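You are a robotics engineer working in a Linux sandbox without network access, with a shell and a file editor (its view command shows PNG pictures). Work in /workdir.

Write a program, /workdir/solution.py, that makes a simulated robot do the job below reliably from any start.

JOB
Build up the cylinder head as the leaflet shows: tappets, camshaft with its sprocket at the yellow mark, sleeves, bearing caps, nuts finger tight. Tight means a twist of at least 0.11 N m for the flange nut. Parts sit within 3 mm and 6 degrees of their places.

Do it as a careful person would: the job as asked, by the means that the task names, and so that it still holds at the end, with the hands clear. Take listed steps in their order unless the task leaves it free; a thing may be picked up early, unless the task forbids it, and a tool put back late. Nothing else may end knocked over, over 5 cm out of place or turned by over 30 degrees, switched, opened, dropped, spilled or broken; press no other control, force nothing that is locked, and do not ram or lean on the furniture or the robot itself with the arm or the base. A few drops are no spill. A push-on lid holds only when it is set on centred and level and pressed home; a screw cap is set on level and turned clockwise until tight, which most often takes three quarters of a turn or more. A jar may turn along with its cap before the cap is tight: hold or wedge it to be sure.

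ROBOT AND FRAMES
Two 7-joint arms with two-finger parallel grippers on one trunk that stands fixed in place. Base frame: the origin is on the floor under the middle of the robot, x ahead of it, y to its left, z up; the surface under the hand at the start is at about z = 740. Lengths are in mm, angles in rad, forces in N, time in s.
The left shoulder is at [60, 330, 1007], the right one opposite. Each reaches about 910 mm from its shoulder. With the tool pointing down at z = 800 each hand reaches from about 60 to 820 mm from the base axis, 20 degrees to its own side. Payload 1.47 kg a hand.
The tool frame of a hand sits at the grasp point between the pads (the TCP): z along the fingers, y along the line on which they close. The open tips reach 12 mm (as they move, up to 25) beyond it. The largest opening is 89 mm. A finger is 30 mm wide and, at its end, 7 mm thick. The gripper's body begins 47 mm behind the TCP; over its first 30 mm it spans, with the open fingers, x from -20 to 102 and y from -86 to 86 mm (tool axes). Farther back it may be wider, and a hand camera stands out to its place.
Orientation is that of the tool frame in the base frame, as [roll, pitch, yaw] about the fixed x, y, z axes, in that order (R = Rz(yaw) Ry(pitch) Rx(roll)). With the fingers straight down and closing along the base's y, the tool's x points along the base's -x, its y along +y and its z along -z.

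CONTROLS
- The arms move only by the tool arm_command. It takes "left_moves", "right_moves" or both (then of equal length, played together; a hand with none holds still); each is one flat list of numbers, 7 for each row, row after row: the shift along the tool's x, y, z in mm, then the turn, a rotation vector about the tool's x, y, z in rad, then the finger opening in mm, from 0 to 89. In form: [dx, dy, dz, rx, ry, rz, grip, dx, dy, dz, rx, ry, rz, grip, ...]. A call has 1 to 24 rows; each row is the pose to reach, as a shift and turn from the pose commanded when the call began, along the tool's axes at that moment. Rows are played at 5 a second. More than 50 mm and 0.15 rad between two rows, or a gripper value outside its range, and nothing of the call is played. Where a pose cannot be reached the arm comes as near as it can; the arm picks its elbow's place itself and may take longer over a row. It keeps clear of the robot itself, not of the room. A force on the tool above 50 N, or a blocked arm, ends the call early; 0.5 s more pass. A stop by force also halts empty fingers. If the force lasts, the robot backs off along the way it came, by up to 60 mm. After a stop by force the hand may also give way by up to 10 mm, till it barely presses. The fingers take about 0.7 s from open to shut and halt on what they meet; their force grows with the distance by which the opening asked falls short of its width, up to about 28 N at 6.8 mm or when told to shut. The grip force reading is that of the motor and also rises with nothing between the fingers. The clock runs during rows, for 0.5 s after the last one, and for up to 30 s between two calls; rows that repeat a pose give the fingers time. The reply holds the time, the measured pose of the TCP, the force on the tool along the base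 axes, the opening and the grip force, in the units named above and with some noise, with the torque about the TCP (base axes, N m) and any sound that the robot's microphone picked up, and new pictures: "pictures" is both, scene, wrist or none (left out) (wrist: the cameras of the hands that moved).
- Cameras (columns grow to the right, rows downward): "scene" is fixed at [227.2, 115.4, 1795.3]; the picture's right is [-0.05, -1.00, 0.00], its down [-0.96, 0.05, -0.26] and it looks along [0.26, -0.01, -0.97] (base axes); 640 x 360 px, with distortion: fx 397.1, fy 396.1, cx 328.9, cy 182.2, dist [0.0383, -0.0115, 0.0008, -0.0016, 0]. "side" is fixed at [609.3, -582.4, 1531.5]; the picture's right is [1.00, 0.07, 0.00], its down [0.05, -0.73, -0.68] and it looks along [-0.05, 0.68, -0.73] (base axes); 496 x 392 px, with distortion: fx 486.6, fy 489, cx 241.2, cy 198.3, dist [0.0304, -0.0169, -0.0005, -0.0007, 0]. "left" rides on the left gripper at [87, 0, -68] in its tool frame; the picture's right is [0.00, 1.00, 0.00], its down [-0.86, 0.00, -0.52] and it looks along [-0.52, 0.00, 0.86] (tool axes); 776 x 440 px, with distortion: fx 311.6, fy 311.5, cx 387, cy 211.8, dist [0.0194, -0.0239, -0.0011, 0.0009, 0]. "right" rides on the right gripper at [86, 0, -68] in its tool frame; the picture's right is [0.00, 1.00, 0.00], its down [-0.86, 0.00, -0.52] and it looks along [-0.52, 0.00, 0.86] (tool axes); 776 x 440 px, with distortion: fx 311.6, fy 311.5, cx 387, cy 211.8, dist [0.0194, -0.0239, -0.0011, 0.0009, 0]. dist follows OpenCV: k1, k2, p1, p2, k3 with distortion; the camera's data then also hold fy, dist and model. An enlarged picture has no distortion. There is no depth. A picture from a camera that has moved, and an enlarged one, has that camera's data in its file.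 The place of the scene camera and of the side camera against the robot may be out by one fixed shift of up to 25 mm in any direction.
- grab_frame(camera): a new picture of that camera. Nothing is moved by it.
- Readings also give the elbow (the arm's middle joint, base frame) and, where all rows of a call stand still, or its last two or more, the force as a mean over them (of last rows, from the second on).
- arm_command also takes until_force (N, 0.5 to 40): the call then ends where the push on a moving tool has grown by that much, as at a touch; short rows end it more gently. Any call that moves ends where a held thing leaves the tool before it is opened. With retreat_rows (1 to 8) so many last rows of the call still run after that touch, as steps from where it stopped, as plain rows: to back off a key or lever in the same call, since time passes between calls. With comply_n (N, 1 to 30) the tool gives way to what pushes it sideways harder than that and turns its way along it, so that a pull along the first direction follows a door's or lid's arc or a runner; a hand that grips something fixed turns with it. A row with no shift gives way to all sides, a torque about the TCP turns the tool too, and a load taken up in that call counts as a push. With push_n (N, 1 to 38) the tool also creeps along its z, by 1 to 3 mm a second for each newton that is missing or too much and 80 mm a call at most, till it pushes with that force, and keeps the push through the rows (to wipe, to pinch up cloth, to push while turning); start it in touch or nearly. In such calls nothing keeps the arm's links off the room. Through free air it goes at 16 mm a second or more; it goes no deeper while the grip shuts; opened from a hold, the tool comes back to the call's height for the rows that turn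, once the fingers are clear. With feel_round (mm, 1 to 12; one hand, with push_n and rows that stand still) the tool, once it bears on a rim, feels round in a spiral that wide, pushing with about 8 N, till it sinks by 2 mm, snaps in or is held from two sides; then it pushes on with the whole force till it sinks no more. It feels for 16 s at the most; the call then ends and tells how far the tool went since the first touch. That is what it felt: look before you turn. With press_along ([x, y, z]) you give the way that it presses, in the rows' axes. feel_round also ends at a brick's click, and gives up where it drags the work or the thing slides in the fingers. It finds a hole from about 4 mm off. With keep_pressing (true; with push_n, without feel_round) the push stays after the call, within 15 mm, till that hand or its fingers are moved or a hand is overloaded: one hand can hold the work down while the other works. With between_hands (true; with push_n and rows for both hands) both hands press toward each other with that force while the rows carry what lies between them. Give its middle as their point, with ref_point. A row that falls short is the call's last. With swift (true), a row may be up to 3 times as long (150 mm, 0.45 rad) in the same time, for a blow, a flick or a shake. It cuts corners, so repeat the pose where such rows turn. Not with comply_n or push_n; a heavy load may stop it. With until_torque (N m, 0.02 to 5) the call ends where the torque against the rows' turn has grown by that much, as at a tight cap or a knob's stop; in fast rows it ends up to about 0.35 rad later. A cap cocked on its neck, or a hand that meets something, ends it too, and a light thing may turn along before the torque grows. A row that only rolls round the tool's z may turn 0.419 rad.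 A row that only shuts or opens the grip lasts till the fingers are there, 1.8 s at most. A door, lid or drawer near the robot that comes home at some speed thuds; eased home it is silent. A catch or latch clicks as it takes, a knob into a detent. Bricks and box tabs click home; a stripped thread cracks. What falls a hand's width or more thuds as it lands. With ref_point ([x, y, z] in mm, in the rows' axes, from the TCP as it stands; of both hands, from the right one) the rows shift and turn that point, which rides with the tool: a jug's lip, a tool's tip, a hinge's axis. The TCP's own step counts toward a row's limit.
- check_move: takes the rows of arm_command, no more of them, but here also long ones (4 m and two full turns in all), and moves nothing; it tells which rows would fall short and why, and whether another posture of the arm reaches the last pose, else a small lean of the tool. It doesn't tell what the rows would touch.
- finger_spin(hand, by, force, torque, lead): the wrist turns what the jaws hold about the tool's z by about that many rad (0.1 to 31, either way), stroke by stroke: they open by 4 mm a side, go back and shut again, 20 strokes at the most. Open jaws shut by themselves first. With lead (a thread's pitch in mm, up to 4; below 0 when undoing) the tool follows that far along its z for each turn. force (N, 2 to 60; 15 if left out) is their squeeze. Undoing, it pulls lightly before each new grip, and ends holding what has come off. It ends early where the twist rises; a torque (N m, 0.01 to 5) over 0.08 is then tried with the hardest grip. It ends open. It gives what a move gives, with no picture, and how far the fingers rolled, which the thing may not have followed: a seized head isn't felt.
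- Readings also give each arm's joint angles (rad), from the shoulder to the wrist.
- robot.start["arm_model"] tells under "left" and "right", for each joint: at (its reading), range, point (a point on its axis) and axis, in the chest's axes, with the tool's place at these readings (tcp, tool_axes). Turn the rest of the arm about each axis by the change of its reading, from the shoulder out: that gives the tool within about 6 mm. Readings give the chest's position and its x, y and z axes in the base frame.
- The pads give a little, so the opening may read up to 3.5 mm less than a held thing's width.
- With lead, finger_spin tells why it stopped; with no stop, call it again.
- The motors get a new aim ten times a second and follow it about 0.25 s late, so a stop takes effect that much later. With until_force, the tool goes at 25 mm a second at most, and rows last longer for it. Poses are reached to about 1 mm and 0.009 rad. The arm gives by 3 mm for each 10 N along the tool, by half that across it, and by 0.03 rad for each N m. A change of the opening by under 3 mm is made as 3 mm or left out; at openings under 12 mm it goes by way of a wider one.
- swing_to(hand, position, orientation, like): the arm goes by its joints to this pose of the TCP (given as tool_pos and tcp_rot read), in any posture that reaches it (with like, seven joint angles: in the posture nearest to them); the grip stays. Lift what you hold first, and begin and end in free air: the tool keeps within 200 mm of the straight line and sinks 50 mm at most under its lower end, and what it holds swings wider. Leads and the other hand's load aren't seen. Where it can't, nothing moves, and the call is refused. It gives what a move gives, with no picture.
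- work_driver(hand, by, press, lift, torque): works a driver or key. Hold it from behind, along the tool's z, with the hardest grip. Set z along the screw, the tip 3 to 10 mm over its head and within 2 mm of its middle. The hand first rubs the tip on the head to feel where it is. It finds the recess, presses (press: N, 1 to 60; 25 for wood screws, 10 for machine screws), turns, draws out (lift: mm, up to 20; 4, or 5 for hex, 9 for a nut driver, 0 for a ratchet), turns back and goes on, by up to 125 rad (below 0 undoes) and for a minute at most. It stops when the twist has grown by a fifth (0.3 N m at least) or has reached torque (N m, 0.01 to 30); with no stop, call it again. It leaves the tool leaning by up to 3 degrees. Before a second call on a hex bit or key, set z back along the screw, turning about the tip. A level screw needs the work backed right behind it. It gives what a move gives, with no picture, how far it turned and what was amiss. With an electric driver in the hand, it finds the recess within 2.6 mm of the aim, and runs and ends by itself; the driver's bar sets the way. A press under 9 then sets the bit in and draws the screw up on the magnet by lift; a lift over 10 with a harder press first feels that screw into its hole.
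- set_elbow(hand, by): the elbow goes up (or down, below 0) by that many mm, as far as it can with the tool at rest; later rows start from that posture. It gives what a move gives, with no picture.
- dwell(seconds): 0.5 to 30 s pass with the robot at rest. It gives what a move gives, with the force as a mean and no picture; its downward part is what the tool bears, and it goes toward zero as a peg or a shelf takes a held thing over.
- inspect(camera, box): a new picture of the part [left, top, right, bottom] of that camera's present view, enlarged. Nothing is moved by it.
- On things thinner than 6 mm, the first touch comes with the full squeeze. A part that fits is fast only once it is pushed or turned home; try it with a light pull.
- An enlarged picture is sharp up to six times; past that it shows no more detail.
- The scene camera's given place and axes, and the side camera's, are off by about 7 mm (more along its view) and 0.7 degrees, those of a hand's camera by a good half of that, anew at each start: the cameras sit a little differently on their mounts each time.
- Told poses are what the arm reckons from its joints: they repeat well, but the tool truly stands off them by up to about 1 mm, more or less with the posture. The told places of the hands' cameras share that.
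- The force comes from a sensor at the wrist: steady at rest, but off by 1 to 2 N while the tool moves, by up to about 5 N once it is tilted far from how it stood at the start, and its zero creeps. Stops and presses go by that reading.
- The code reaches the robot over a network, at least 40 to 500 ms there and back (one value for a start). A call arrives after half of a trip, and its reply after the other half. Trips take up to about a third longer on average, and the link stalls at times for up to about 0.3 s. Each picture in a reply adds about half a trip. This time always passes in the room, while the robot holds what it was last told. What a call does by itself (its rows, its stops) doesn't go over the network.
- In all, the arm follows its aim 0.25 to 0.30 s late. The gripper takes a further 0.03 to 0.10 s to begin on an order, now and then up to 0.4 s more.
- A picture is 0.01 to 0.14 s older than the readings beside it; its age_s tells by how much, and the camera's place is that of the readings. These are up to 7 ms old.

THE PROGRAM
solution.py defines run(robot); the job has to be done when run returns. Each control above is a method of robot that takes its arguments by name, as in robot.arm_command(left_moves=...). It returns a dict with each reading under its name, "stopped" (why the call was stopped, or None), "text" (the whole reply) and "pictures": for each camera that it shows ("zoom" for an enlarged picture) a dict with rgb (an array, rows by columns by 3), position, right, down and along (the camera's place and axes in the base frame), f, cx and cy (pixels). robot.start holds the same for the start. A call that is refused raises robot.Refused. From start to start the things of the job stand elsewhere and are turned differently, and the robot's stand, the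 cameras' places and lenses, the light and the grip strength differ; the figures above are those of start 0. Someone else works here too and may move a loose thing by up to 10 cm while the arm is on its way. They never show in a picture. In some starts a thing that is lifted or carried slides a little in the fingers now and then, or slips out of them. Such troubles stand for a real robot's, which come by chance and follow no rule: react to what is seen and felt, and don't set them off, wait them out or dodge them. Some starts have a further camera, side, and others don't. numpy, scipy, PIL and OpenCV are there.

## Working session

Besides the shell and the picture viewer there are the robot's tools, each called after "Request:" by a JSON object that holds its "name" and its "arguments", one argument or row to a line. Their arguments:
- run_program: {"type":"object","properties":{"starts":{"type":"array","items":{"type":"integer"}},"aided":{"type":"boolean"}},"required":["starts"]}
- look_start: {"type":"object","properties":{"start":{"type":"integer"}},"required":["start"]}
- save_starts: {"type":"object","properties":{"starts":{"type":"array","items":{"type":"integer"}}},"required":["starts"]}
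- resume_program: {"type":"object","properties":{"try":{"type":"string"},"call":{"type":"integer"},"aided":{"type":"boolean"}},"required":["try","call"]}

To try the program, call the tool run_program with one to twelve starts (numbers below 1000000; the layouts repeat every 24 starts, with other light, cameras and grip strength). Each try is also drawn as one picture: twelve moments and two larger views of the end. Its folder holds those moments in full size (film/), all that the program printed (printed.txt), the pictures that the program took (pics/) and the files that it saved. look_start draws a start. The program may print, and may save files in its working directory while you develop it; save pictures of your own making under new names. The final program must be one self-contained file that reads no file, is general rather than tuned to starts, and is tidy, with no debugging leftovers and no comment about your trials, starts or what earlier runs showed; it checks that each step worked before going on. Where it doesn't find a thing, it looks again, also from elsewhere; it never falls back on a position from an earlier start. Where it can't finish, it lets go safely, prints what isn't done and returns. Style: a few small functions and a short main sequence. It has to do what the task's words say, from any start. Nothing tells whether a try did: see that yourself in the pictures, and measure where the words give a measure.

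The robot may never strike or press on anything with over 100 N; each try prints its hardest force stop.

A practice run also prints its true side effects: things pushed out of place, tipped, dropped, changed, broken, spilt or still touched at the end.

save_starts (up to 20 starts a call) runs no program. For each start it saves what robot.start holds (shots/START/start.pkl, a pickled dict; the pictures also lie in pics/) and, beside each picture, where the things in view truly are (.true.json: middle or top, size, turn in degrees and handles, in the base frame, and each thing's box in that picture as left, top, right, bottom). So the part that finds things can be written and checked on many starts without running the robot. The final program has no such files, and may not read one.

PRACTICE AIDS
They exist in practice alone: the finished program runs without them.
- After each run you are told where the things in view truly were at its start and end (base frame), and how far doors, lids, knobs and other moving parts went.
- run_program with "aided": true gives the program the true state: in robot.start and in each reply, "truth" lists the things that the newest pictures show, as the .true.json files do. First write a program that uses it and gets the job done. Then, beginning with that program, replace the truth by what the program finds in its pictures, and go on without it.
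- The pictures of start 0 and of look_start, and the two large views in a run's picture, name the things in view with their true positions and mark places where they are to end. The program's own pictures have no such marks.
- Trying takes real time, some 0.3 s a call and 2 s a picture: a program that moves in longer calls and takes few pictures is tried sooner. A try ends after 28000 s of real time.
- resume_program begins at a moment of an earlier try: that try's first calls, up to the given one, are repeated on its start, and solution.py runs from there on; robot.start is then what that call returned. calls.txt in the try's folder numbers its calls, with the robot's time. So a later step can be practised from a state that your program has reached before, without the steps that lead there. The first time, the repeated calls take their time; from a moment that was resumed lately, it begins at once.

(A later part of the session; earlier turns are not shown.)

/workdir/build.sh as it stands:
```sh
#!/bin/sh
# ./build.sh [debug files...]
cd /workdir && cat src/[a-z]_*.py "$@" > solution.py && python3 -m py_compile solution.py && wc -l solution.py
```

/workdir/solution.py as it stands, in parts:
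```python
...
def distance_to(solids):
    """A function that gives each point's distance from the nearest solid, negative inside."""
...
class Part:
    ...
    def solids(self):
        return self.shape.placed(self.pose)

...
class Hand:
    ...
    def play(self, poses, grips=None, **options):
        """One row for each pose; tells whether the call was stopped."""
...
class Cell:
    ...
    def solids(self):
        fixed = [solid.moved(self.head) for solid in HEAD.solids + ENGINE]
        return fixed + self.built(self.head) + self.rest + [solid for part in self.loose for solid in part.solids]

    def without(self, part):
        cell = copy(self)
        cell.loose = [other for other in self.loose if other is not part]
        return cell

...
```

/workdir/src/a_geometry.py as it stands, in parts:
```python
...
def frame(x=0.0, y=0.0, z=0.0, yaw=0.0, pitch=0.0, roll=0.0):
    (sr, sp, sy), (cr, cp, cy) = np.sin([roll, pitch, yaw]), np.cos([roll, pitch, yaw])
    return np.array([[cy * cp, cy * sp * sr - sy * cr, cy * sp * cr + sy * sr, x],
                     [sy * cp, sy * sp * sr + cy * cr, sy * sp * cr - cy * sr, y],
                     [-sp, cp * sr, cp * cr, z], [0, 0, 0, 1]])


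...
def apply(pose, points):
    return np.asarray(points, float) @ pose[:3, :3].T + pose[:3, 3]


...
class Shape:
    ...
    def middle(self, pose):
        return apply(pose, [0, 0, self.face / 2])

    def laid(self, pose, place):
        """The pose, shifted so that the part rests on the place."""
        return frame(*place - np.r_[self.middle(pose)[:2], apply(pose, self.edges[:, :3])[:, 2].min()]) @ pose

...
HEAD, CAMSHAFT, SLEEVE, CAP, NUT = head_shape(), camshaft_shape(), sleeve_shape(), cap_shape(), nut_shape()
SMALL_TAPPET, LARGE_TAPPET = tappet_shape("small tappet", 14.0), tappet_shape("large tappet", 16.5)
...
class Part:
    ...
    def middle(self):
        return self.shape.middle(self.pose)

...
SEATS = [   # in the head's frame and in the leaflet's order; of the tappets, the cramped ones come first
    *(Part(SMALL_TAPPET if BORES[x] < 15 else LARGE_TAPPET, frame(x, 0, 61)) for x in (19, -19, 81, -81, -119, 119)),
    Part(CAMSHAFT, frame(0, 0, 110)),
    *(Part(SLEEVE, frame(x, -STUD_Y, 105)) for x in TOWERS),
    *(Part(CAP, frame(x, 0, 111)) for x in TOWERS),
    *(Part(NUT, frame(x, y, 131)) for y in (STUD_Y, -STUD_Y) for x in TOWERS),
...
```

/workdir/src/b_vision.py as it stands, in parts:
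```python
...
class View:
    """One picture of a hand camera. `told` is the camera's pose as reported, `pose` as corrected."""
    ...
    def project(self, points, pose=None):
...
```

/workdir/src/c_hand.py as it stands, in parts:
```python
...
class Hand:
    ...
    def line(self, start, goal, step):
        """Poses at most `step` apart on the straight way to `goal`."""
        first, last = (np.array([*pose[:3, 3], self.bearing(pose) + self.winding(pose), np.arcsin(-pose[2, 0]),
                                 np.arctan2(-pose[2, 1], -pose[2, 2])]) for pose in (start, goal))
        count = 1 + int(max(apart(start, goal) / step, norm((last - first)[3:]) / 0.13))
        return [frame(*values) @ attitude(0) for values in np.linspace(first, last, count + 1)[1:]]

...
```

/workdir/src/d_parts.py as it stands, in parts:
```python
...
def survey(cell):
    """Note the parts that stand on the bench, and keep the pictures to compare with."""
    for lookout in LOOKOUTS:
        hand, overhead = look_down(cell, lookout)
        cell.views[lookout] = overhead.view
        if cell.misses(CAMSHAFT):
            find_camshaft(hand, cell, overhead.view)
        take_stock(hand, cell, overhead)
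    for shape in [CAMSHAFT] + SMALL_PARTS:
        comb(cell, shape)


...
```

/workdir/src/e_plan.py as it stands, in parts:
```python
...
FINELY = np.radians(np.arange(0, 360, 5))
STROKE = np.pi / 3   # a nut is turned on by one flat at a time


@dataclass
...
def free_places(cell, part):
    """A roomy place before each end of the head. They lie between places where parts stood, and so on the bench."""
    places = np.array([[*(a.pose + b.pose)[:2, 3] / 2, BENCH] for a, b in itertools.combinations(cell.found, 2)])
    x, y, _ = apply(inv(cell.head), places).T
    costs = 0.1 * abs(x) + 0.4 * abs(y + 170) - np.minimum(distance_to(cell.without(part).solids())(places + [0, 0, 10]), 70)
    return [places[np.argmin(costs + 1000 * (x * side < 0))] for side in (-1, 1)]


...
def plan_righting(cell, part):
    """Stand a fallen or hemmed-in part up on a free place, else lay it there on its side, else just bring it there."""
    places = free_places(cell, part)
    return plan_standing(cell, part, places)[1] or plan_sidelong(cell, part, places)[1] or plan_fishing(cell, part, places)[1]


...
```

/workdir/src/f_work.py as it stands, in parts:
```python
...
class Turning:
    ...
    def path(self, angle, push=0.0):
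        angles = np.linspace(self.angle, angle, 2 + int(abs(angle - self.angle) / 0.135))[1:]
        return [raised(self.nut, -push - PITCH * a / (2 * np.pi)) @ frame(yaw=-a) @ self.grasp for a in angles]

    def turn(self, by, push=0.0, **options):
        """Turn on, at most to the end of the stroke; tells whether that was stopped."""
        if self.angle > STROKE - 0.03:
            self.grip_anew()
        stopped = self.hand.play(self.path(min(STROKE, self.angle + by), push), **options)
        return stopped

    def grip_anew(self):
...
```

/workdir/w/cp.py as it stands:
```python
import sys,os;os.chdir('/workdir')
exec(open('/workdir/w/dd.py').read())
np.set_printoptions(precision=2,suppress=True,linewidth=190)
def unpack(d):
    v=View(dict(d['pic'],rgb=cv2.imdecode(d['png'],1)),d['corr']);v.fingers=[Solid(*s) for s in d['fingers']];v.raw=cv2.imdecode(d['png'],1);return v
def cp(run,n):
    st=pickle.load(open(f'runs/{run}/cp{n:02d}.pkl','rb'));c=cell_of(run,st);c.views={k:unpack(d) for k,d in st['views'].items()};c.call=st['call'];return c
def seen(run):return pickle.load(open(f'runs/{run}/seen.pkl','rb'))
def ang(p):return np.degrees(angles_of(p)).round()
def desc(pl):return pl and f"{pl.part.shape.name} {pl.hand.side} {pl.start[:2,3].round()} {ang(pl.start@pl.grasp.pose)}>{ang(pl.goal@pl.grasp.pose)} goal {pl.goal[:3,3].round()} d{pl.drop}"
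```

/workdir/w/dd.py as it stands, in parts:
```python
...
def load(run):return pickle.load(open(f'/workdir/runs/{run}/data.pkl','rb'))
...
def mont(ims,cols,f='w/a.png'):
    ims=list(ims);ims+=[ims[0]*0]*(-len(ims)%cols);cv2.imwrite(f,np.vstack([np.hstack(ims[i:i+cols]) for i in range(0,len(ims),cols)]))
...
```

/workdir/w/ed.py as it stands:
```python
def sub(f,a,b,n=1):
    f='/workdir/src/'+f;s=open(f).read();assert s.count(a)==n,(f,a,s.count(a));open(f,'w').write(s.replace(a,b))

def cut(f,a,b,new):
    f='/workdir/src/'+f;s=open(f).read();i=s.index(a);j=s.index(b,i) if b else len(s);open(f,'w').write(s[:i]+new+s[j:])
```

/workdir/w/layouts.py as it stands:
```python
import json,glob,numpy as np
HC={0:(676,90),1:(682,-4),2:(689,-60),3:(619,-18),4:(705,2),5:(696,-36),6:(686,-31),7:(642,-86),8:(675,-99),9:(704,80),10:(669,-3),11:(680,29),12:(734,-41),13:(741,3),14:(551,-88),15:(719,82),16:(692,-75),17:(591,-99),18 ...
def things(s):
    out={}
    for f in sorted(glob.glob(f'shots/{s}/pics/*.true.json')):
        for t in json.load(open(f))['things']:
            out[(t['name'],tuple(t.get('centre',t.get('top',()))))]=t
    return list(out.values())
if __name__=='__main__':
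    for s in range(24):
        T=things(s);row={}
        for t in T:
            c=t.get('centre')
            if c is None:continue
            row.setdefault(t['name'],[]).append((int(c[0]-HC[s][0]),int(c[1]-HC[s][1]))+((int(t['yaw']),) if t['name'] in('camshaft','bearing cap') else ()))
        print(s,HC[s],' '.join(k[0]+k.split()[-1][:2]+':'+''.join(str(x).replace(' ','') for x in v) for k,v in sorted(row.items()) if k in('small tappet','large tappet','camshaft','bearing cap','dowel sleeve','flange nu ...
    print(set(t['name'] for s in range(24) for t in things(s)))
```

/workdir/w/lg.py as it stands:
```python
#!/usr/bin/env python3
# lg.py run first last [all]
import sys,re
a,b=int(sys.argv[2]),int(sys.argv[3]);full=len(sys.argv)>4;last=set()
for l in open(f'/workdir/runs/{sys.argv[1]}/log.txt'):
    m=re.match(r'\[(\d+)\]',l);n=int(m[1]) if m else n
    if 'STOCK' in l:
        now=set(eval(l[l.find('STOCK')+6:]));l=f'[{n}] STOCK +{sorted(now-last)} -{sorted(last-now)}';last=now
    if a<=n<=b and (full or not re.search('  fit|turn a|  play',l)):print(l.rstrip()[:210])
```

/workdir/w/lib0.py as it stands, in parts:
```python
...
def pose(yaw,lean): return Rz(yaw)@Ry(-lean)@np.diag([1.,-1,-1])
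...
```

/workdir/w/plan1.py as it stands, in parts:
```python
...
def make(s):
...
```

```bash
cd /workdir; cat w/plan1.py; cat w/d9.py
```

```text
import sys,time,pickle,glob;sys.path.insert(0,'w')
for f in sorted(glob.glob('src/[a-z]_*.py')):exec(open(f).read())
import layouts
def angles_of(pose):return np.array([np.arctan2(-pose[2, 1], -pose[2, 2]), np.arcsin(-pose[2, 0]), heading(pose)])
np.set_printoptions(precision=1,suppress=True,linewidth=170)
NAME={'small tappet':SMALL_TAPPET,'large tappet':LARGE_TAPPET,'dowel sleeve':SLEEVE,'bearing cap':CAP,'flange nut':NUT,'camshaft':CAMSHAFT}
class R:pass
def make(s):
    r=R();r.start=pickle.load(open(f'shots/{s}/start.pkl','rb'));c=Cell(r)
    for t in layouts.things(s):
        if t['name'] in NAME:
            p=frame(*t['centre'][:2],BENCH,np.radians(t['yaw']))
            if t['name']=='camshaft':p=p@frame(-15.5,0,34);c.rest=[x.moved(p) for x in CAMSHAFT_REST];yaw=t['yaw']
            if t['name']=='flange nut':p=p@frame(yaw=np.pi/6)
            c.note(Part(NAME[t['name']],p))
    c.head=frame(*layouts.HC[s],BENCH,np.radians(-90+(yaw+90)*.6));return c if s!=22 else (setattr(c,'head',frame(766.7,-19.2,BENCH,np.radians(-93.9))) or c)
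def search_for(*a):pass
if __name__=='__main__':
  for s in map(int,sys.argv[1:]):
    c=make(s);row=[];t=time.time()
    for seat in SEATS:
        for leg in range(4):
            try:pl=choose(c,seat)
            except Trouble as e:
                row.append(seat.shape.name[:3]+':NONE('+str(e)[-8:]+')');ps=[p for p in c.loose if p.shape is seat.shape]
                if ps:c.loose.remove(ps[0])
                break
            cost=plan_move(c,pl.part,pl.goal if pl.on_bench else c.head@seat.pose,HANDLING[pl.part.shape])[0]
            a,b=[np.degrees(angles_of(x@pl.grasp.pose)) for x in(pl.start,pl.goal)];c.loose.remove(pl.part)
            pl.held=inv(pl.grasp.pose);pl.hand.aim=raised(pl.start@pl.grasp.pose,20);way=plan_way(c,pl,raised(pl.goal,25 if pl.on_bench else HANDLING[seat.shape].entry+10)@pl.grasp.pose)
            W='[%s k%.0f]'%(' '.join('%.0f'%((way[int(k*(len(way)-1))]@pl.held)[2,3]-BENCH) for k in(0,.33,.66,1)),min(map(pl.hand.comfort,way)))
            row.append(f"{chr(42)*int(pl.on_bench)}{pl.part.shape.name[:2]}:{pl.hand.side[0]}{max(abs(a[:2])):.0f}d{pl.drop}c{cost:.0f}")
            if not pl.on_bench:
                if seat.shape is SLEEVE:
                    g=plan_press(c,seat)[1];row[-1]+='P'+('NONE' if g is None else '%.0f'%np.degrees(angles_of(g.pose)[1]))
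                break
            c.loose.append(Part(pl.part.shape,pl.goal))
        c.mounted.append(seat)
    print(s,' '.join(row),'t%.0f'%(time.time()-t),flush=True)
exec(open('w/dd.py').read())
rng=np.random.default_rng(int(sys.argv[1]))
def cases(N):
  for n in range(N):
    s=int(rng.integers(24));c=make(s);shape=[NUT,SLEEVE,NUT,SMALL_TAPPET,NUT,SLEEVE,LARGE_TAPPET][n%7];k={NUT:11,SLEEVE:7,CAP:9,SMALL_TAPPET:0,LARGE_TAPPET:0}[shape]
    c.mounted=SEATS[:k];c.loose=[p for p in c.loose if p.shape not in [x.shape for x in c.mounted]]
    src=[p for p in c.loose if p.shape is shape][rng.integers(2)];c.loose.remove(src)
    tilt=[frame(roll=1.83) if shape is NUT else frame(pitch=QUARTER),frame(pitch=np.pi),frame()][rng.choice(3,p=[.6,.15,.25])];tray=n%2
    for _ in range(3000):
        x,y=(rng.uniform(-135,135),rng.uniform(-45,-15)*(1 if shape is not NUT or rng.random()<.7 else -1)) if tray else (rng.uniform(-170,170),rng.uniform(-88,-60));pt=apply(c.head,[x,y,58*tray]);pose=shape.laid(frame(yaw=rng.random()*7)@tilt,pt)
        if distance_to(c.solids())(apply(pose,shape.edges[:,:3])+[0,0,.6]).min()>.5:break
    else:continue
    yield f'{s} {shape.name[:3]} {int(x),int(y)} z{pose[2,2]:.0f}',c,Part(shape,pose)
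def judge(c,h,q,g):
    t=q.pose@g.pose;f,b=(apply(t,p) for p in gripper_points(round(g.width+1,1),round(g.width+g.spare,1)));d=distance_to(within(150,q.middle,c.without(q).solids()))
    return f'{h.side[0]} {np.degrees(angles_of(t)).astype(int)} w{g.width:.0f} g{g.cost:.0f} s{strain(h,t):.0f} f{d(f).min():.1f} b{d(b).min():.0f}'
if __name__=='__main__':
  for tag,c,q in cases(int(sys.argv[2])):
    t0=time.time();print(tag,' | '.join(judge(c,h,q,cramped_grasp(c,h,q)) for h in c.hands),'t%.0f'%(time.time()-t0),flush=True)
```

```bash
cd /workdir; cat > w/d13.py <<'EOF'
exec(open('/workdir/w/cp.py').read())
variant=sys.argv[1]
if variant!='now':exec(open(variant).read())
for s in map(int,sys.argv[2:]):
    rng=np.random.default_rng(s);c=make(s);c.mounted=SEATS[:9];c.loose=[p for p in c.loose if p.shape in(CAP,NUT)]
    src=min((p for p in c.loose if p.shape is CAP),key=lambda p:p.pose[0,3]);c.loose.remove(src)
    p=Part(CAP,CAP.laid(frame(yaw=rng.random()*7,pitch=np.pi),np.r_[src.middle[:2],740]));row=[];t=time.time()
    for step in range(4):
        c.loose.append(p);pl=plan_righting(c,p);c.loose.remove(p)
        if not pl:row.append('NONE');break
        g=pl.goal;up=g[2,2];row.append('%s up%.1f w%.0f'%(apply(inv(c.head),CAP.middle(g))[:2].astype(int),up,pl.grasp.width))
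        if up>.8:row.append('OK');break
        g=min((g@frame(pitch=a) for a in np.radians(np.arange(-45,45,.5))),key=lambda q:min(abs(q[2,2]),abs(q[2,0])))
        p=Part(CAP,CAP.laid(g,np.r_[CAP.middle(pl.goal)[:2],740]))
    print(s,c.head[:2,3].round(),*row,'t%.0f'%(time.time()-t),flush=True)
EOF
(OMP_NUM_THREADS=1 timeout 560 python3 w/d13.py now 22 12 14 1 5 8 20 16 > /tmp/a.txt 2>&1 &  OMP_NUM_THREADS=1 timeout 560 python3 w/d13.py now 13 21 9 3 7 15 19 23 > /tmp/b.txt 2>&1; wait); cat /tmp/a.txt /tmp/b.txt
```

```text
22 [767. -19.] [-169 -182] up-0.4 w72 [-169 -182] up0.9 w72 OK t8
12 [734. -41.] [-213 -172] up-0.4 w72 [-213 -172] up0.9 w72 OK t9
14 [551. -88.] [-171 -169] up-0.4 w72 [-171 -169] up0.9 w72 OK t10
1 [682.  -4.] [-181 -165] up-0.4 w72 [-181 -165] up0.9 w72 OK t10
5 [696. -36.] [-151 -176] up-0.4 w72 [-151 -176] up0.9 w72 OK t9
8 [675. -99.] [-194 -184] up-0.4 w72 [-194 -184] up0.9 w72 OK t10
20 [484. -69.] [-138 -164] up-0.4 w72 [-138 -164] up0.9 w72 OK t9
16 [692. -75.] [-149 -169] up-0.4 w72 [-149 -169] up0.9 w72 OK t10
13 [741.   3.] [ 142 -160] up-1.0 w72 [ 142 -160] up-0.4 w72 [ 142 -160] up0.9 w72 OK t71
21 [743.  18.] [-180 -173] up-0.4 w72 [-180 -173] up0.9 w72 OK t9
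9 [704.  80.] [ -68 -175] up-0.4 w72 [ -68 -175] up0.9 w72 OK t9
3 [619. -18.] [-128 -162] up-0.4 w72 [-128 -162] up0.9 w72 OK t11
7 [642. -86.] [ -77 -158] up-0.4 w72 [ -77 -158] up0.9 w72 OK t9
15 [719.  82.] [-177 -164] up-0.4 w72 [-177 -164] up0.9 w72 OK t10
19 [ 652. -123.] [-210 -165] up-1.0 w20 [-210 -165] up-0.4 w72 [-210 -165] up0.9 w72 OK t61
23 [668. -94.] [-142 -173] up-0.4 w72 [-142 -173] up0.9 w72 OK t10
```

```bash
cd /workdir; grep -E "PICK|EXAMINE|TROUBLE|drop\[|AFTER|see_loose" runs/049_start13/log.txt | grep -B8 -A4 "fingers missed" | cut -c1-250; for s in 1 13 15 17 22 4 7 8; do cat runs/049_start$s/printed.txt | grep -v TROUBLE | cut -c1-330; done
```

```text
[565]   fit see_loose bearing cap d [ 0.2  -0.18  0.   -0.    0.   -0.07] score 0.87
[565]   fit see_loose bearing cap d [ 0.26  0.19  0.   -0.   -0.   -0.35] score 0.53
[565]   fit see_loose bearing cap d [ 0.25 -0.24 -0.   -0.   -0.   -0.32] score 0.53
[576] AFTER [([523.0, 185.0, 751.0], 0), ([459.0, 71.0, 750.0], 90)]
[582] EXAMINE bearing cap [462.  79. 753.] -> (array([458.9,  73. , 751. ]), array([0.42, 0.91, 0.01])) 0.74 [([523.0, 185.0, 751.0], 0), ([459.0, 71.0, 750.0], 90)] t 4002
[584] PICK bearing cap left at [454.69  63.88] [   4.  -42. -117.] -> [ -56. -283.] [ -0.  25. -40.] drop 6 comfort 35 96 t 4028
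[590]   fit see_loose bearing cap d [-0.33 -0.73  0.   -0.   -0.    0.7 ] score 0.01
[590]   fit see_loose bearing cap d [-0.33 -0.73  0.   -0.    0.    0.7 ] score 0.01
[595] TROUBLE in pick the fingers missed the bearing cap
[597] AFTER [([523.0, 185.0, 751.0], 0), ([479.0, -12.0, 750.0], 90)]
[603] EXAMINE bearing cap [459.  73. 751.] -> None 0.00 [([523.0, 185.0, 751.0], 0), ([479.0, -12.0, 750.0], 90)] t 4138
[612] EXAMINE bearing cap [489.   0. 750.] -> (array([479.1, -10.2, 751. ]), array([-0.62,  0.78,  0.01])) 0.72 [([523.0, 185.0, 751.0], 0), ([479.0, -12.0, 750.0], 90)] t 4217
[614] PICK bearing cap right at [485.29 -17.98] [ -3. -41. -49.] -> [ -62. -288.] [ -0.  25. 120.] drop 6 comfort 64 80 t 4245
w72>seat OK
[134] drop[-180  -22  128] at[-201  -36   12] up-0.1 end0.0 e2/7; w72>0.0 at[ 129 -195   11] up-0.0 end-0.0 e1/0; w72>0.9 at[ 127 -194   10] up1.0 end0.0 e1/1; w20>seat OK
[223] drop[ 50   0 151] at[ 81 115  11] up0.0 end0.0 e1/0; w74>0.0 at[-143 -126   12] up-0.0 end-0.1 e2/0; w20>0.0 at[-139 -139   10] up1.0 end0.0 e1/0; w20>seat OK
[323] drop[-67 -27 148] at[-64 -95  10] up-1.0 end-0.0 e1/0; w72>-0.4 at[ 123 -201   11] up-0.0 end0.0 e1/1; w72>0.9 at[ 61 -87  10] up1.0 end-0.0 e1/0; w72>seat OK
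[420] drop[-12  -8 148] at[  4 -35  71] up0.0 end0.0 e3/1; w72>0.0 at[  4 -33  69] up0.0 end-0.1 e1/2; w72>1.0 at[ 129 -193   10] up1.0 end-0.0 e1/0; w20>seat OK
[519] drop[ 131 -193   40] at[ 142 -210   11] up-0.0 end-0.0 e2/2; no bearing cap was found where it can be taken
real 4589 s
w20>seat OK
[235] drop[-166    7  116] at[267  13   5] up1.0 end0.0 e1085/0; w20>seat at[-247  -18   24] up-0.9 end-0.4 e2/0; w20>-0.9 at[ -56 -283   10] up-1.0 end0.0 e2/0; w72>-0.4 at[ -56 -288   10] up0.0 end-0.0 e2/0; w72>0.9 at[ -55 -287   10] up1.0 end0.0 e2/0; w20>seat OK
[350] drop[-90 -13 131] at[-104  -32   69] up-0.0 end-0.0 e2/1; w72>-0.0 at[-104  -31   68] up-0.0 end-0.0 e2/1; w72>-0.0 at[-160 -211   11] up0.0 end-0.1 e3/0; w72>0.9 at[-170 -205   10] up-0.0 end-0.0 e3/0; w72>0.9 at[-165 -216   10] up1.0 end0.0 e1/1; w20>seat OK
[488] drop[-158 -205   40] at[-169 -231   10] up1.0 end0.0 e3/0; w72>seat OK
[512] drop[ 16 -90 119] at[  7 -85  10] up-1.0 end-0.0 e2/0; w71>-1.0 at[ -60 -285   10] up-1.0 end-0.0 e2/0; w72>-0.4 at[ -51 -288   10] up0.0 end0.0 e2/0; w72>0.9 at[  30 -263   10] up0.0 end-0.0 e2/0; w72>0.9 LOST[([523.0, 185.0, 751.0], 0), ([407.0, 317.0, 10.0], 90)]; w20>1.0 LOST[([462.0, 78.0, 751.0], 0), ([407.0, 317.0, 
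[893] drop[ -55 -160   44] LOST[([547.0, 97.0, 750.0], 90), ([407.0, 317.0, 10.0], 90)];
real 5420 s
w20>seat at[-305 -113   10] up1.0 end0.0 e2/0; w20>seat OK
[166] drop[-130  -35  133] at[-284 -108   15] up0.0 end-0.2 e6/1; w20>0.0 at[ 142 -163   12] up-0.0 end0.1 e2/0; w72>0.9 at[ 147 -159   11] up1.0 end0.0 e2/1; w20>1.0 at[  12 -198   11] up-0.0 end-0.0 e2/1; w72>0.0 at[ 142 -159   13] up-0.1 end-0.1 e4/7; w20>0.0 at[ 158 -163   10] up1.0 end0.0 e1/0; w72>seat OK
[309] drop[ 99 -70 124] at[  78 -164   12] up-0.2 end0.0 e2/10; w72>0.9 at[ 148 -162   10] up1.0 end0.0 e1/0; w20>seat OK
[373] drop[-11 -30 148] at[   0 -179   13] up-0.1 end-0.1 e5/17; w20>0.0 at[ 145 -158   12] up-0.1 end-0.0 e2/5; w72>0.9 at[ 146 -158   10] up1.0 end0.0 e2/0; w20>1.0 at[  21 -188   10] up-1.0 end0.0 e1/0; w72>-0.4 at[ 139 -162   11] up-0.1 end-0.0 e2/3; w72>0.9 at[ 120 -136   12] up-0.1 end-0.0 e2/6; w20>0.0 at[ 144 -160   11] 
[598] drop[ 63 -18 148] at[ 64 -53  76] up0.1 end-0.1 e29/18; w72>0.9 at[ 157 -125   10] up-1.0 end-0.0 e2/0; w72>-0.4 at[ 149 -156   11] up0.0 end0.0 e2/1; w72>0.9 at[ 148 -155   10] up1.0 end0.0 e2/0; w20>seat OK
[830] drop[-189   21   76] at[-196    2   13] up1.0 end-0.1 e3/0; w20>seat OK
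[854] drop[-158    2  131] at[-194  -80   10] up-1.0 end-0.0 e2/0; w68>-1.0 at[ 102 -167   10] up-1.0 end0.0 e1/1; w72>-0.4 at[ 103 -169   11] up0.0 end0.0 e2/1; w72>0.9 at[  98 -169   10] up1.0 end0.0 e1/0; w20>seat OK
real 6650 s
w20>seat OK
[140] drop[-152  -12  131] at[-196   35    9] up-1.0 end-0.0 e1/0; w72>-0.4 at[-180 -159   10] up0.0 end-0.0 e1/0; w72>0.9 at[-179 -162    9] up1.0 end0.0 e1/0; w72>seat at[-184 -153    9] up1.0 end0.0 e1/0; w72>seat OK
[246] drop[-82 -81  90] at[-77 -90  10] up0.0 end-0.0 e1/0; w72>0.9 at[-182 -164    9] up1.0 end0.0 e1/0; w72>seat OK
[308] drop[-172 -149   38] at[-198 -141    9] up1.0 end0.0 e1/0; w20>seat OK
[333] drop[-73 -70  76] at[-101  -92    9] up1.0 end-0.0 e1/0; w20>seat at[-228   71    9] up1.0 end0.0 e2/0; w20>seat OK
[387] drop[-192   60   46] at[-210   60    9] up1.0 end0.0 e1/1; w72>seat OK
[411] drop[-115   40  133] at[-101   32   68] up-0.0 end-0.0 e2/0; w72>-0.0 at[-94  36  68] up-1.0 end-0.0 e1/0; w70>-1.0 at[-174 -163    9] up-1.0 end-0.0 e1/0; w72>-0.4 at[-176 -141   10] up-0.0 end-0.0 e1/0; w72>0.9 at[-173 -162    9] up1.0 end-0.0 e2/0; w20>seat at[-170 -162    9] up1.0 end0.0 e2/0; w20>seat OK
real 4114 s
w20>seat OK
[163] drop[-81  -9 144] at[-88 -39  74] up-0.9 end0.1 e3/0; w72>-0.4 at[ 157 -125   11] up0.0 end0.1 e2/1; w20>0.0 at[ 151 -129   11] up-0.1 end-0.1 e2/3; w72>0.9 at[ 151 -131   10] up1.0 end0.0 e1/0; w20>seat OK
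[277] drop[ 127 -109   39] at[165 -97  10] up1.0 end0.0 e1/0; w20>seat OK
[300] drop[-246   61   36] at[-274   46    9] up1.0 end0.0 e2/0; w20>1.0 at[-136 -128   10] up1.0 end0.0 e1/2; w20>seat OK
[345] drop[-62 -74 121] at[-116  -99   10] up-1.0 end0.0 e2/0; w69>-1.0 at[-135 -127   10] up-1.0 end0.0 e2/0; w71>-1.0 at[-135 -128   10] up-1.0 end0.0 e2/0; w72>-1.0 at[-135 -128   10] up-1.0 end0.0 e2/0; w72>-1.0 at[-135 -127   10] up-1.0 end0.0 e2/0; w72>-1.0 at[-135 -128   10] up-1.0 end0.0 e2/0; w72>-1.0 at[-136 -127   10]
real 5393 s
w20>seat OK
[139] drop[-220  -27   40] at[-285  -52   11] up-0.0 end-0.0 e1/1; w20>0.0 at[-149 -167   11] up0.0 end-0.0 e1/0; w72>0.9 at[-149 -162   10] up1.0 end0.0 e1/1; w20>seat OK
[207] drop[ 31 -15 148] at[   1 -106   14] up-0.5 end-0.0 e1/4; w20>seat OK
[247] drop[-217   48   39] at[-235   10   12] up0.0 end0.1 e3/0; no bearing cap was found where it can be taken
real 2815 s
w20>seat OK
[147] drop[-99   3 132] at[-91  60  72] up-0.0 end0.0 e80/61; w72>0.0 at[-112   60   75] up-0.0 end0.0 e74/61; w72>0.0 at[-136   56   77] up0.0 end0.4 e72/58; w20>0.0 at[-118   51   85] up0.1 end0.5 e54/41; w20>0.0 at[-116   51   88] up0.1 end-0.5 e45/3; w20>0.0 at[-110   54   75] up0.0 end-0.0 e55/4; w72>0.0 at[-118   50   85] 
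[1255] drop[ 168 -141   40] at[ 177 -159   10] up1.0 end-0.0 e0/1; w20>seat OK
[1278] drop[ 115 -116   57] at[192 -99  11] up-0.0 end-0.0 e2/2; w72>0.9 at[-164 -205   10] up1.0 end0.0 e2/0; w20>seat OK
[1338] drop[-162 -205   40] at[-164 -206   10] up1.0 end0.0 e1/0; w20>seat OK
[1363] drop[-109 -108   66] at[-155 -117   10] up-1.0 end-0.0 e1/0; w72>-0.4 at[-171 -202   11] up0.0 end0.0 e1/1; w72>0.9 at[-162 -200   10] up1.0 end0.0 e2/0; w20>seat OK
[1444] drop[-17 -66 124] at[ -45 -153   10] up-1.0 end0.0 e1/0; w72>-0.4 at[-171 -209   11] up-0.0 end0.0 e2/1; w72>0.9 at[-167 -204   10] up1.0 end0.0 e1/0; w20>seat OK
real 9177 s
w72>seat OK
[152] drop[-93   5 132] at[-180  122   10] up-1.0 end0.0 e1/0; w72>-0.4 at[-238 -164   11] up0.0 end0.0 e2/1; w72>0.9 at[-228 -169   10] up1.0 end0.0 e1/0; w20>seat OK
[234] drop[-66 -70 130] at[ -32 -175   12] up0.0 end-0.1 e3/0; w72>0.9 at[  79 -154   10] up1.0 end0.0 e1/0; w20>seat OK
[293] drop[  41 -107   65] at[  64 -120   10] up1.0 end-0.0 e1/0; w20>seat OK
[319] drop[ 55 -46 147] at[ 148 -221   10] up1.0 end0.0 e1/0; w72>seat OK
[356] drop[ 105 -175   36] at[ 143 -208   10] up1.0 end0.0 e1/0; w72>seat OK
[381] drop[ 137 -200   40] at[ 132 -180   10] up1.0 end0.0 e2/0; w72>seat OK
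real 2647 s
```

```bash
cd /workdir; python3 w/lg.py 049_start1 371 386 | cut -c1-230; echo; grep -n "407.0, 317" runs/049_start13/log.txt | head -1 | cut -c1-100
```

```text
[371] PICK bearing cap right at [ 481.24 -126.83] [ -3. -44. 120.] -> [ 131. -190.] [ -0.  25. -20.] drop 6 comfort 56 86 t 2867
[375] STOCK +[('bea~-0', 485, -135)] -[('bea~-1', 583, 56)]
[381] SETDOWN [ 497.39 -143.02  743.84] hand [ 486.2 -136.8  787. ] 72.1 [([614.0, 304.0, 750.0], 0), ([486.0, -135.0, 770.0], 90)]
[385] AFTER [([614.0, 304.0, 750.0], 0), ([597.0, -70.0, 751.0], 0)]

285:[630] AFTER [([523.0, 185.0, 751.0], 0), ([407.0, 317.0, 10.0], 90)]
```

```bash
cd /workdir; grep -E "^\[(37[1-9]|38[0-6])\]" runs/049_start1/log.txt | grep -v STOCK| cut -c1-250; echo;  grep -E "^\[(61[4-9]|62[0-9]|630)\]" runs/049_start13/log.txt | grep -v STOCK| cut -c1-250; echo; grep -E "^\[(58[4-9]|59[0-7])\]" runs/049_start13/log.txt | grep -v STOCK| cut -c1-250;
```

```text
[371] PICK bearing cap right at [ 481.24 -126.83] [ -3. -44. 120.] -> [ 131. -190.] [ -0.  25. -20.] drop 6 comfort 56 86 t 2867
[374]   play <genexpr> r 23 err [ 0.19  0.5  -0.21] z 806.5 F [ 0.6 -0.8 -0.6] T [0.15 0.12 0.02] gap 82.4  
[376]   fit see_loose bearing cap d [ 0.16 -0.01  0.   -0.   -0.    0.14] score 0.68
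[376]   fit see_loose bearing cap d [ 0.16 -0.01  0.   -0.   -0.    0.14] score 0.68
[376]   fit see_loose bearing cap d [ 0.15  0.    0.    0.   -0.    0.17] score 0.75
[376]   fit see_loose bearing cap d [ 0.15  0.    0.    0.   -0.    0.17] score 0.75
[377]   play <genexpr> r 4 err [0.39 0.5  0.59] z 792.3 F [ 0.6 -0.8 -0.6] T [0.15 0.11 0.02] gap 82.4  
[379]   play <genexpr> r 11 err [ 0.29  0.4  -0.11] z 766.6 F [ 0.4 -0.5 -0.2] T [0.09 0.08 0.01] gap 82.4  
[381] SETDOWN [ 497.39 -143.02  743.84] hand [ 486.2 -136.8  787. ] 72.1 [([614.0, 304.0, 750.0], 0), ([486.0, -135.0, 770.0], 90)]
[383]   play move r 6 err [-2.39  1.67  0.5 ] z 955.5 F [-0.4  0.  -0.1] T [ 0.04 -0.01 -0.01] gap 10.5 stopped in row 4 (right hand): the held thing left the tool; the commanded  
[385] AFTER [([614.0, 304.0, 750.0], 0), ([597.0, -70.0, 751.0], 0)]

[614] PICK bearing cap right at [485.29 -17.98] [ -3. -41. -49.] -> [ -62. -288.] [ -0.  25. 120.] drop 6 comfort 64 80 t 4245
[617]   play <genexpr> r 23 err [-0.24  0.42  0.81] z 807.5 F [0.2 0.1 0.9] T [ 0.09  0.16 -0.05] gap 82.8  
[619]   fit see_loose bearing cap d [ 0.3   0.27  0.    0.   -0.    0.2 ] score 0.68
[619]   fit see_loose bearing cap d [-0.12 -1.36  0.   -0.    0.    0.25] score 0.68
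[619]   fit see_loose bearing cap d [ 0.29  0.27  0.   -0.    0.    0.16] score 0.65
[619]   fit see_loose bearing cap d [-0.11 -1.35  0.   -0.    0.    0.15] score 0.64
[620]   play <genexpr> r 4 err [-0.62 -0.71  0.31] z 792.0 F [-0.1  0.2  0.5] T [ 0.03  0.11 -0.03] gap 82.8  
[622]   play settle r 2 err [-0.62 -0.31  0.81] z 792.5 F [0.2 0.5 0.7] T [ 0.02  0.15 -0.07] gap 82.8  
[623]   play <genexpr> r 11 err [-0.02  0.39  0.21] z 766.9 F [0.1 0.2 0.7] T [ 0.06  0.14 -0.05] gap 82.8  
[625] SETDOWN [460.27  82.83 743.84] hand [478.5 -10.2 787.2] 72.1 [([523.0, 185.0, 751.0], 0), ([479.0, -12.0, 770.0], 90)]
[628]   play <genexpr> r 23 err [ 0.54 -0.01 10.57] z 763.5 F [0.2 0.7 1. ] T [ 0.01  0.09 -0.02] gap 72.1 stopped in row 17 (right hand): the force on the tool changed by as much as 
[630] AFTER [([523.0, 185.0, 751.0], 0), ([407.0, 317.0, 10.0], 90)]

[584] PICK bearing cap left at [454.69  63.88] [   4.  -42. -117.] -> [ -56. -283.] [ -0.  25. -40.] drop 6 comfort 35 96 t 4028
[587]   play <genexpr> l 23 err [ 0.23 -0.6   0.88] z 807.6 F [1.2 0.6 1.4] T [ 0.07  0.09 -0.07] gap 82.5  
[590]   fit see_loose bearing cap d [-0.33 -0.73  0.   -0.   -0.    0.7 ] score 0.01
[590]   fit see_loose bearing cap d [-0.33 -0.73  0.   -0.    0.    0.7 ] score 0.01
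[591]   play <genexpr> l 4 err [ 0.03 -0.5   0.88] z 792.6 F [0.8 0.3 1.3] T [ 0.09  0.05 -0.04] gap 82.5  
[593]   play settle l 2 err [-0.07 -0.5  -0.02] z 791.7 F [1.1 0.6 1.4] T [ 0.07  0.08 -0.06] gap 82.5  
[594]   play <genexpr> l 11 err [-0.17  0.   -0.02] z 766.7 F [0.6 0.5 1.4] T [ 0.09  0.03 -0.01] gap 82.5  
[595] TROUBLE in pick the fingers missed the bearing cap
[595] SETDOWN [454.69  63.88 750.99] hand [459.3  74.9 768.7] 0.0 [([523.0, 185.0, 751.0], 0), ([479.0, -12.0, 750.0], 90)]
[597] AFTER [([523.0, 185.0, 751.0], 0), ([479.0, -12.0, 750.0], 90)]
```

```bash
cd /workdir; cat > /tmp/e2.py <<'EOF'
exec(open('/workdir/w/cp.py').read())
ims=[]
for s in range(24):
    c=make(s);ys=[apply(inv(c.head),p.middle)[1] for p in c.loose]
    r=pickle.load(open(f'shots/{s}/start.pkl','rb'));v=View(r['pictures']['scene'],np.eye(4))
    t=[p for p in c.loose if p.shape is SMALL_TAPPET][0]
    print(s,'min y %.0f'%min(ys),[apply(inv(c.head),p)[:2].round() for p in free_places(c,t)])
    X,Y=np.meshgrid(np.arange(-400,400,3.),np.arange(100,-420,-3.));P=apply(c.head,np.c_[X.ravel(),Y.ravel(),0*X.ravel()])
    im=cv2.remap(r['pictures']['scene']['rgb'],v.project(P).reshape(*X.shape,2).astype(np.float32),None,1)[:,:,::-1].copy()
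    for y in -250,-300:cv2.line(im,(0,int((100-y)/3)),(300,int((100-y)/3)),(0,255,0),1)
    ims.append(cv2.putText(im,str(s),(3,14),0,.5,(0,0,255)))
mont(ims,5,'/tmp/m.jpg')
EOF
OMP_NUM_THREADS=1 python3 /tmp/e2.py
```

```text
0 min y -253 [array([-156., -184.]), array([ 161., -198.])]
1 min y -233 [array([-162., -185.]), array([ 140., -219.])]
2 min y -265 [array([ -18., -209.]), array([   6., -184.])]
3 min y -235 [array([ -91., -172.]), array([ 253., -178.])]
4 min y -276 [array([-170., -191.]), array([  93., -197.])]
5 min y -243 [array([-116., -181.]), array([ 114., -174.])]
6 min y -262 [array([-245., -153.]), array([  69., -190.])]
7 min y -251 [array([-122., -160.]), array([ 178., -195.])]
8 min y -279 [array([-195., -185.]), array([ 235., -161.])]
9 min y -252 [array([ -69., -176.]), array([  89., -171.])]
10 min y -274 [array([-168., -174.]), array([ 138., -214.])]
11 min y -224 [array([-188., -160.]), array([  41., -203.])]
12 min y -230 [array([-183., -186.]), array([  79., -180.])]
13 min y -261 [array([-132., -186.]), array([ 120., -196.])]
14 min y -260 [array([-172., -170.]), array([ 196., -146.])]
15 min y -232 [array([ -30., -228.]), array([  10., -197.])]
16 min y -262 [array([-190., -169.]), array([ 275., -161.])]
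17 min y -260 [array([-241., -154.]), array([ 171., -185.])]
18 min y -227 [array([-191., -153.]), array([  17., -171.])]
19 min y -243 [array([-210., -165.]), array([ 197., -231.])]
20 min y -241 [array([ -29., -216.]), array([  16., -182.])]
21 min y -245 [array([ -96., -219.]), array([ 205., -189.])]
22 min y -258 [array([-142., -216.]), array([ 186., -202.])]
23 min y -238 [array([ -28., -222.]), array([ 176., -230.])]
```

View /tmp/m.jpg

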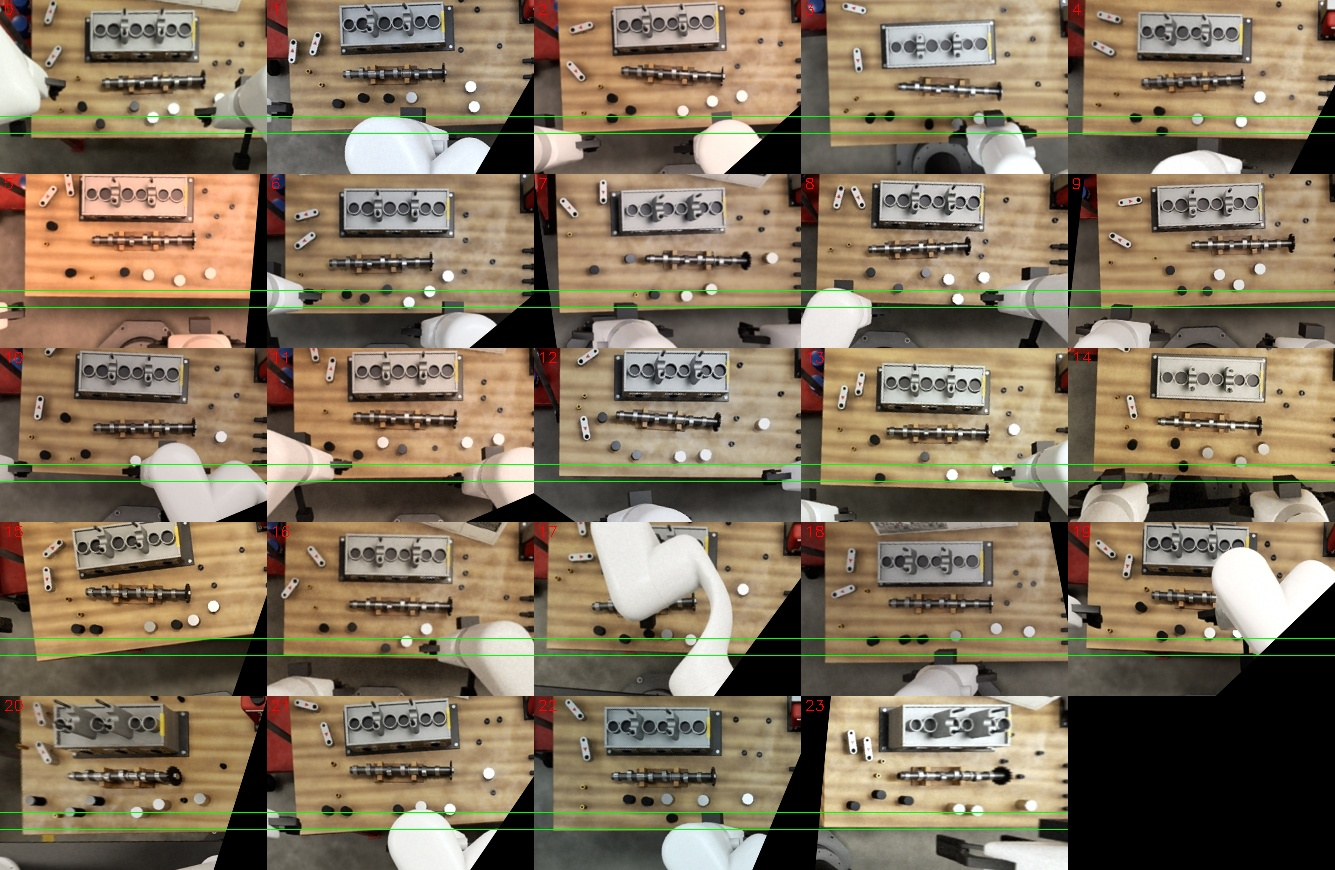

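```bash
cd /workdir; python3 - <<'EOF'
exec(open('/workdir/w/ed.py').read())
sub('e_plan.py','''    costs = 0.1 * abs(x) + 0.4 * abs(y + 170) - np.minimum(distance_to(cell.without(part).solids())(places + [0, 0, 10]), 70)
''','''    room = distance_to(cell.without(part).solids())(places + [0, 0, 10])
    costs = 0.1 * abs(x) + 0.4 * abs(y + 170) - np.minimum(room, 70) - np.minimum(y - BENCH_EDGE, 60)
''',1)
sub('e_plan.py','''STROKE = np.pi / 3   # a nut is turned on by one flat at a time
''','''STROKE = np.pi / 3   # a nut is turned on by one flat at a time
BENCH_EDGE = -300    # y in the head's frame
''',1)
sub('f_work.py','''        stopped = self.hand.play(self.path(min(STROKE, self.angle + by), push), **options)
        return stopped
''','''        return self.hand.play(self.path(min(STROKE, self.angle + by), push), **options)
''',1)
EOF
./build.sh; cp solution.py bak/solution_051.py; rm -rf bak/src_051; cp -r src bak/src_051; OMP_NUM_THREADS=1 timeout 400 python3 w/plan1.py 14 22
```

```text
1640 solution.py
14 sm:r0d5c8 la:l0d5c8 sm:r0d5c8 la:l0d5c7 sm:r0d5c8 la:l15d8c9 *nu:r0d0c13 ca:l8d0c6 sl:r0d8c13P-0 sl:r8d12c16P-0 be:r8d2c5 be:l8d3.5c10 nu:r0d0c11 nu:r0d0c13 nu:r12d0c14 nu:r15d0c15 t113
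22 sm:l30d10c50 la:r35d10c39 sm:r20d10c17 la:l25d10c25 sm:l25d10c16 la:r15d5c14 *nu:r20d0c20 ca:r20d0c34 sl:l20d8c20P-15 sl:r20d8c19P-8 be:l20d2c20 *be:l30d0c29 be:r15d3.5c15 nu:l35d0c26 nu:r30d0c20 nu:r25d0c21 nu:r30d0c49 t56
```

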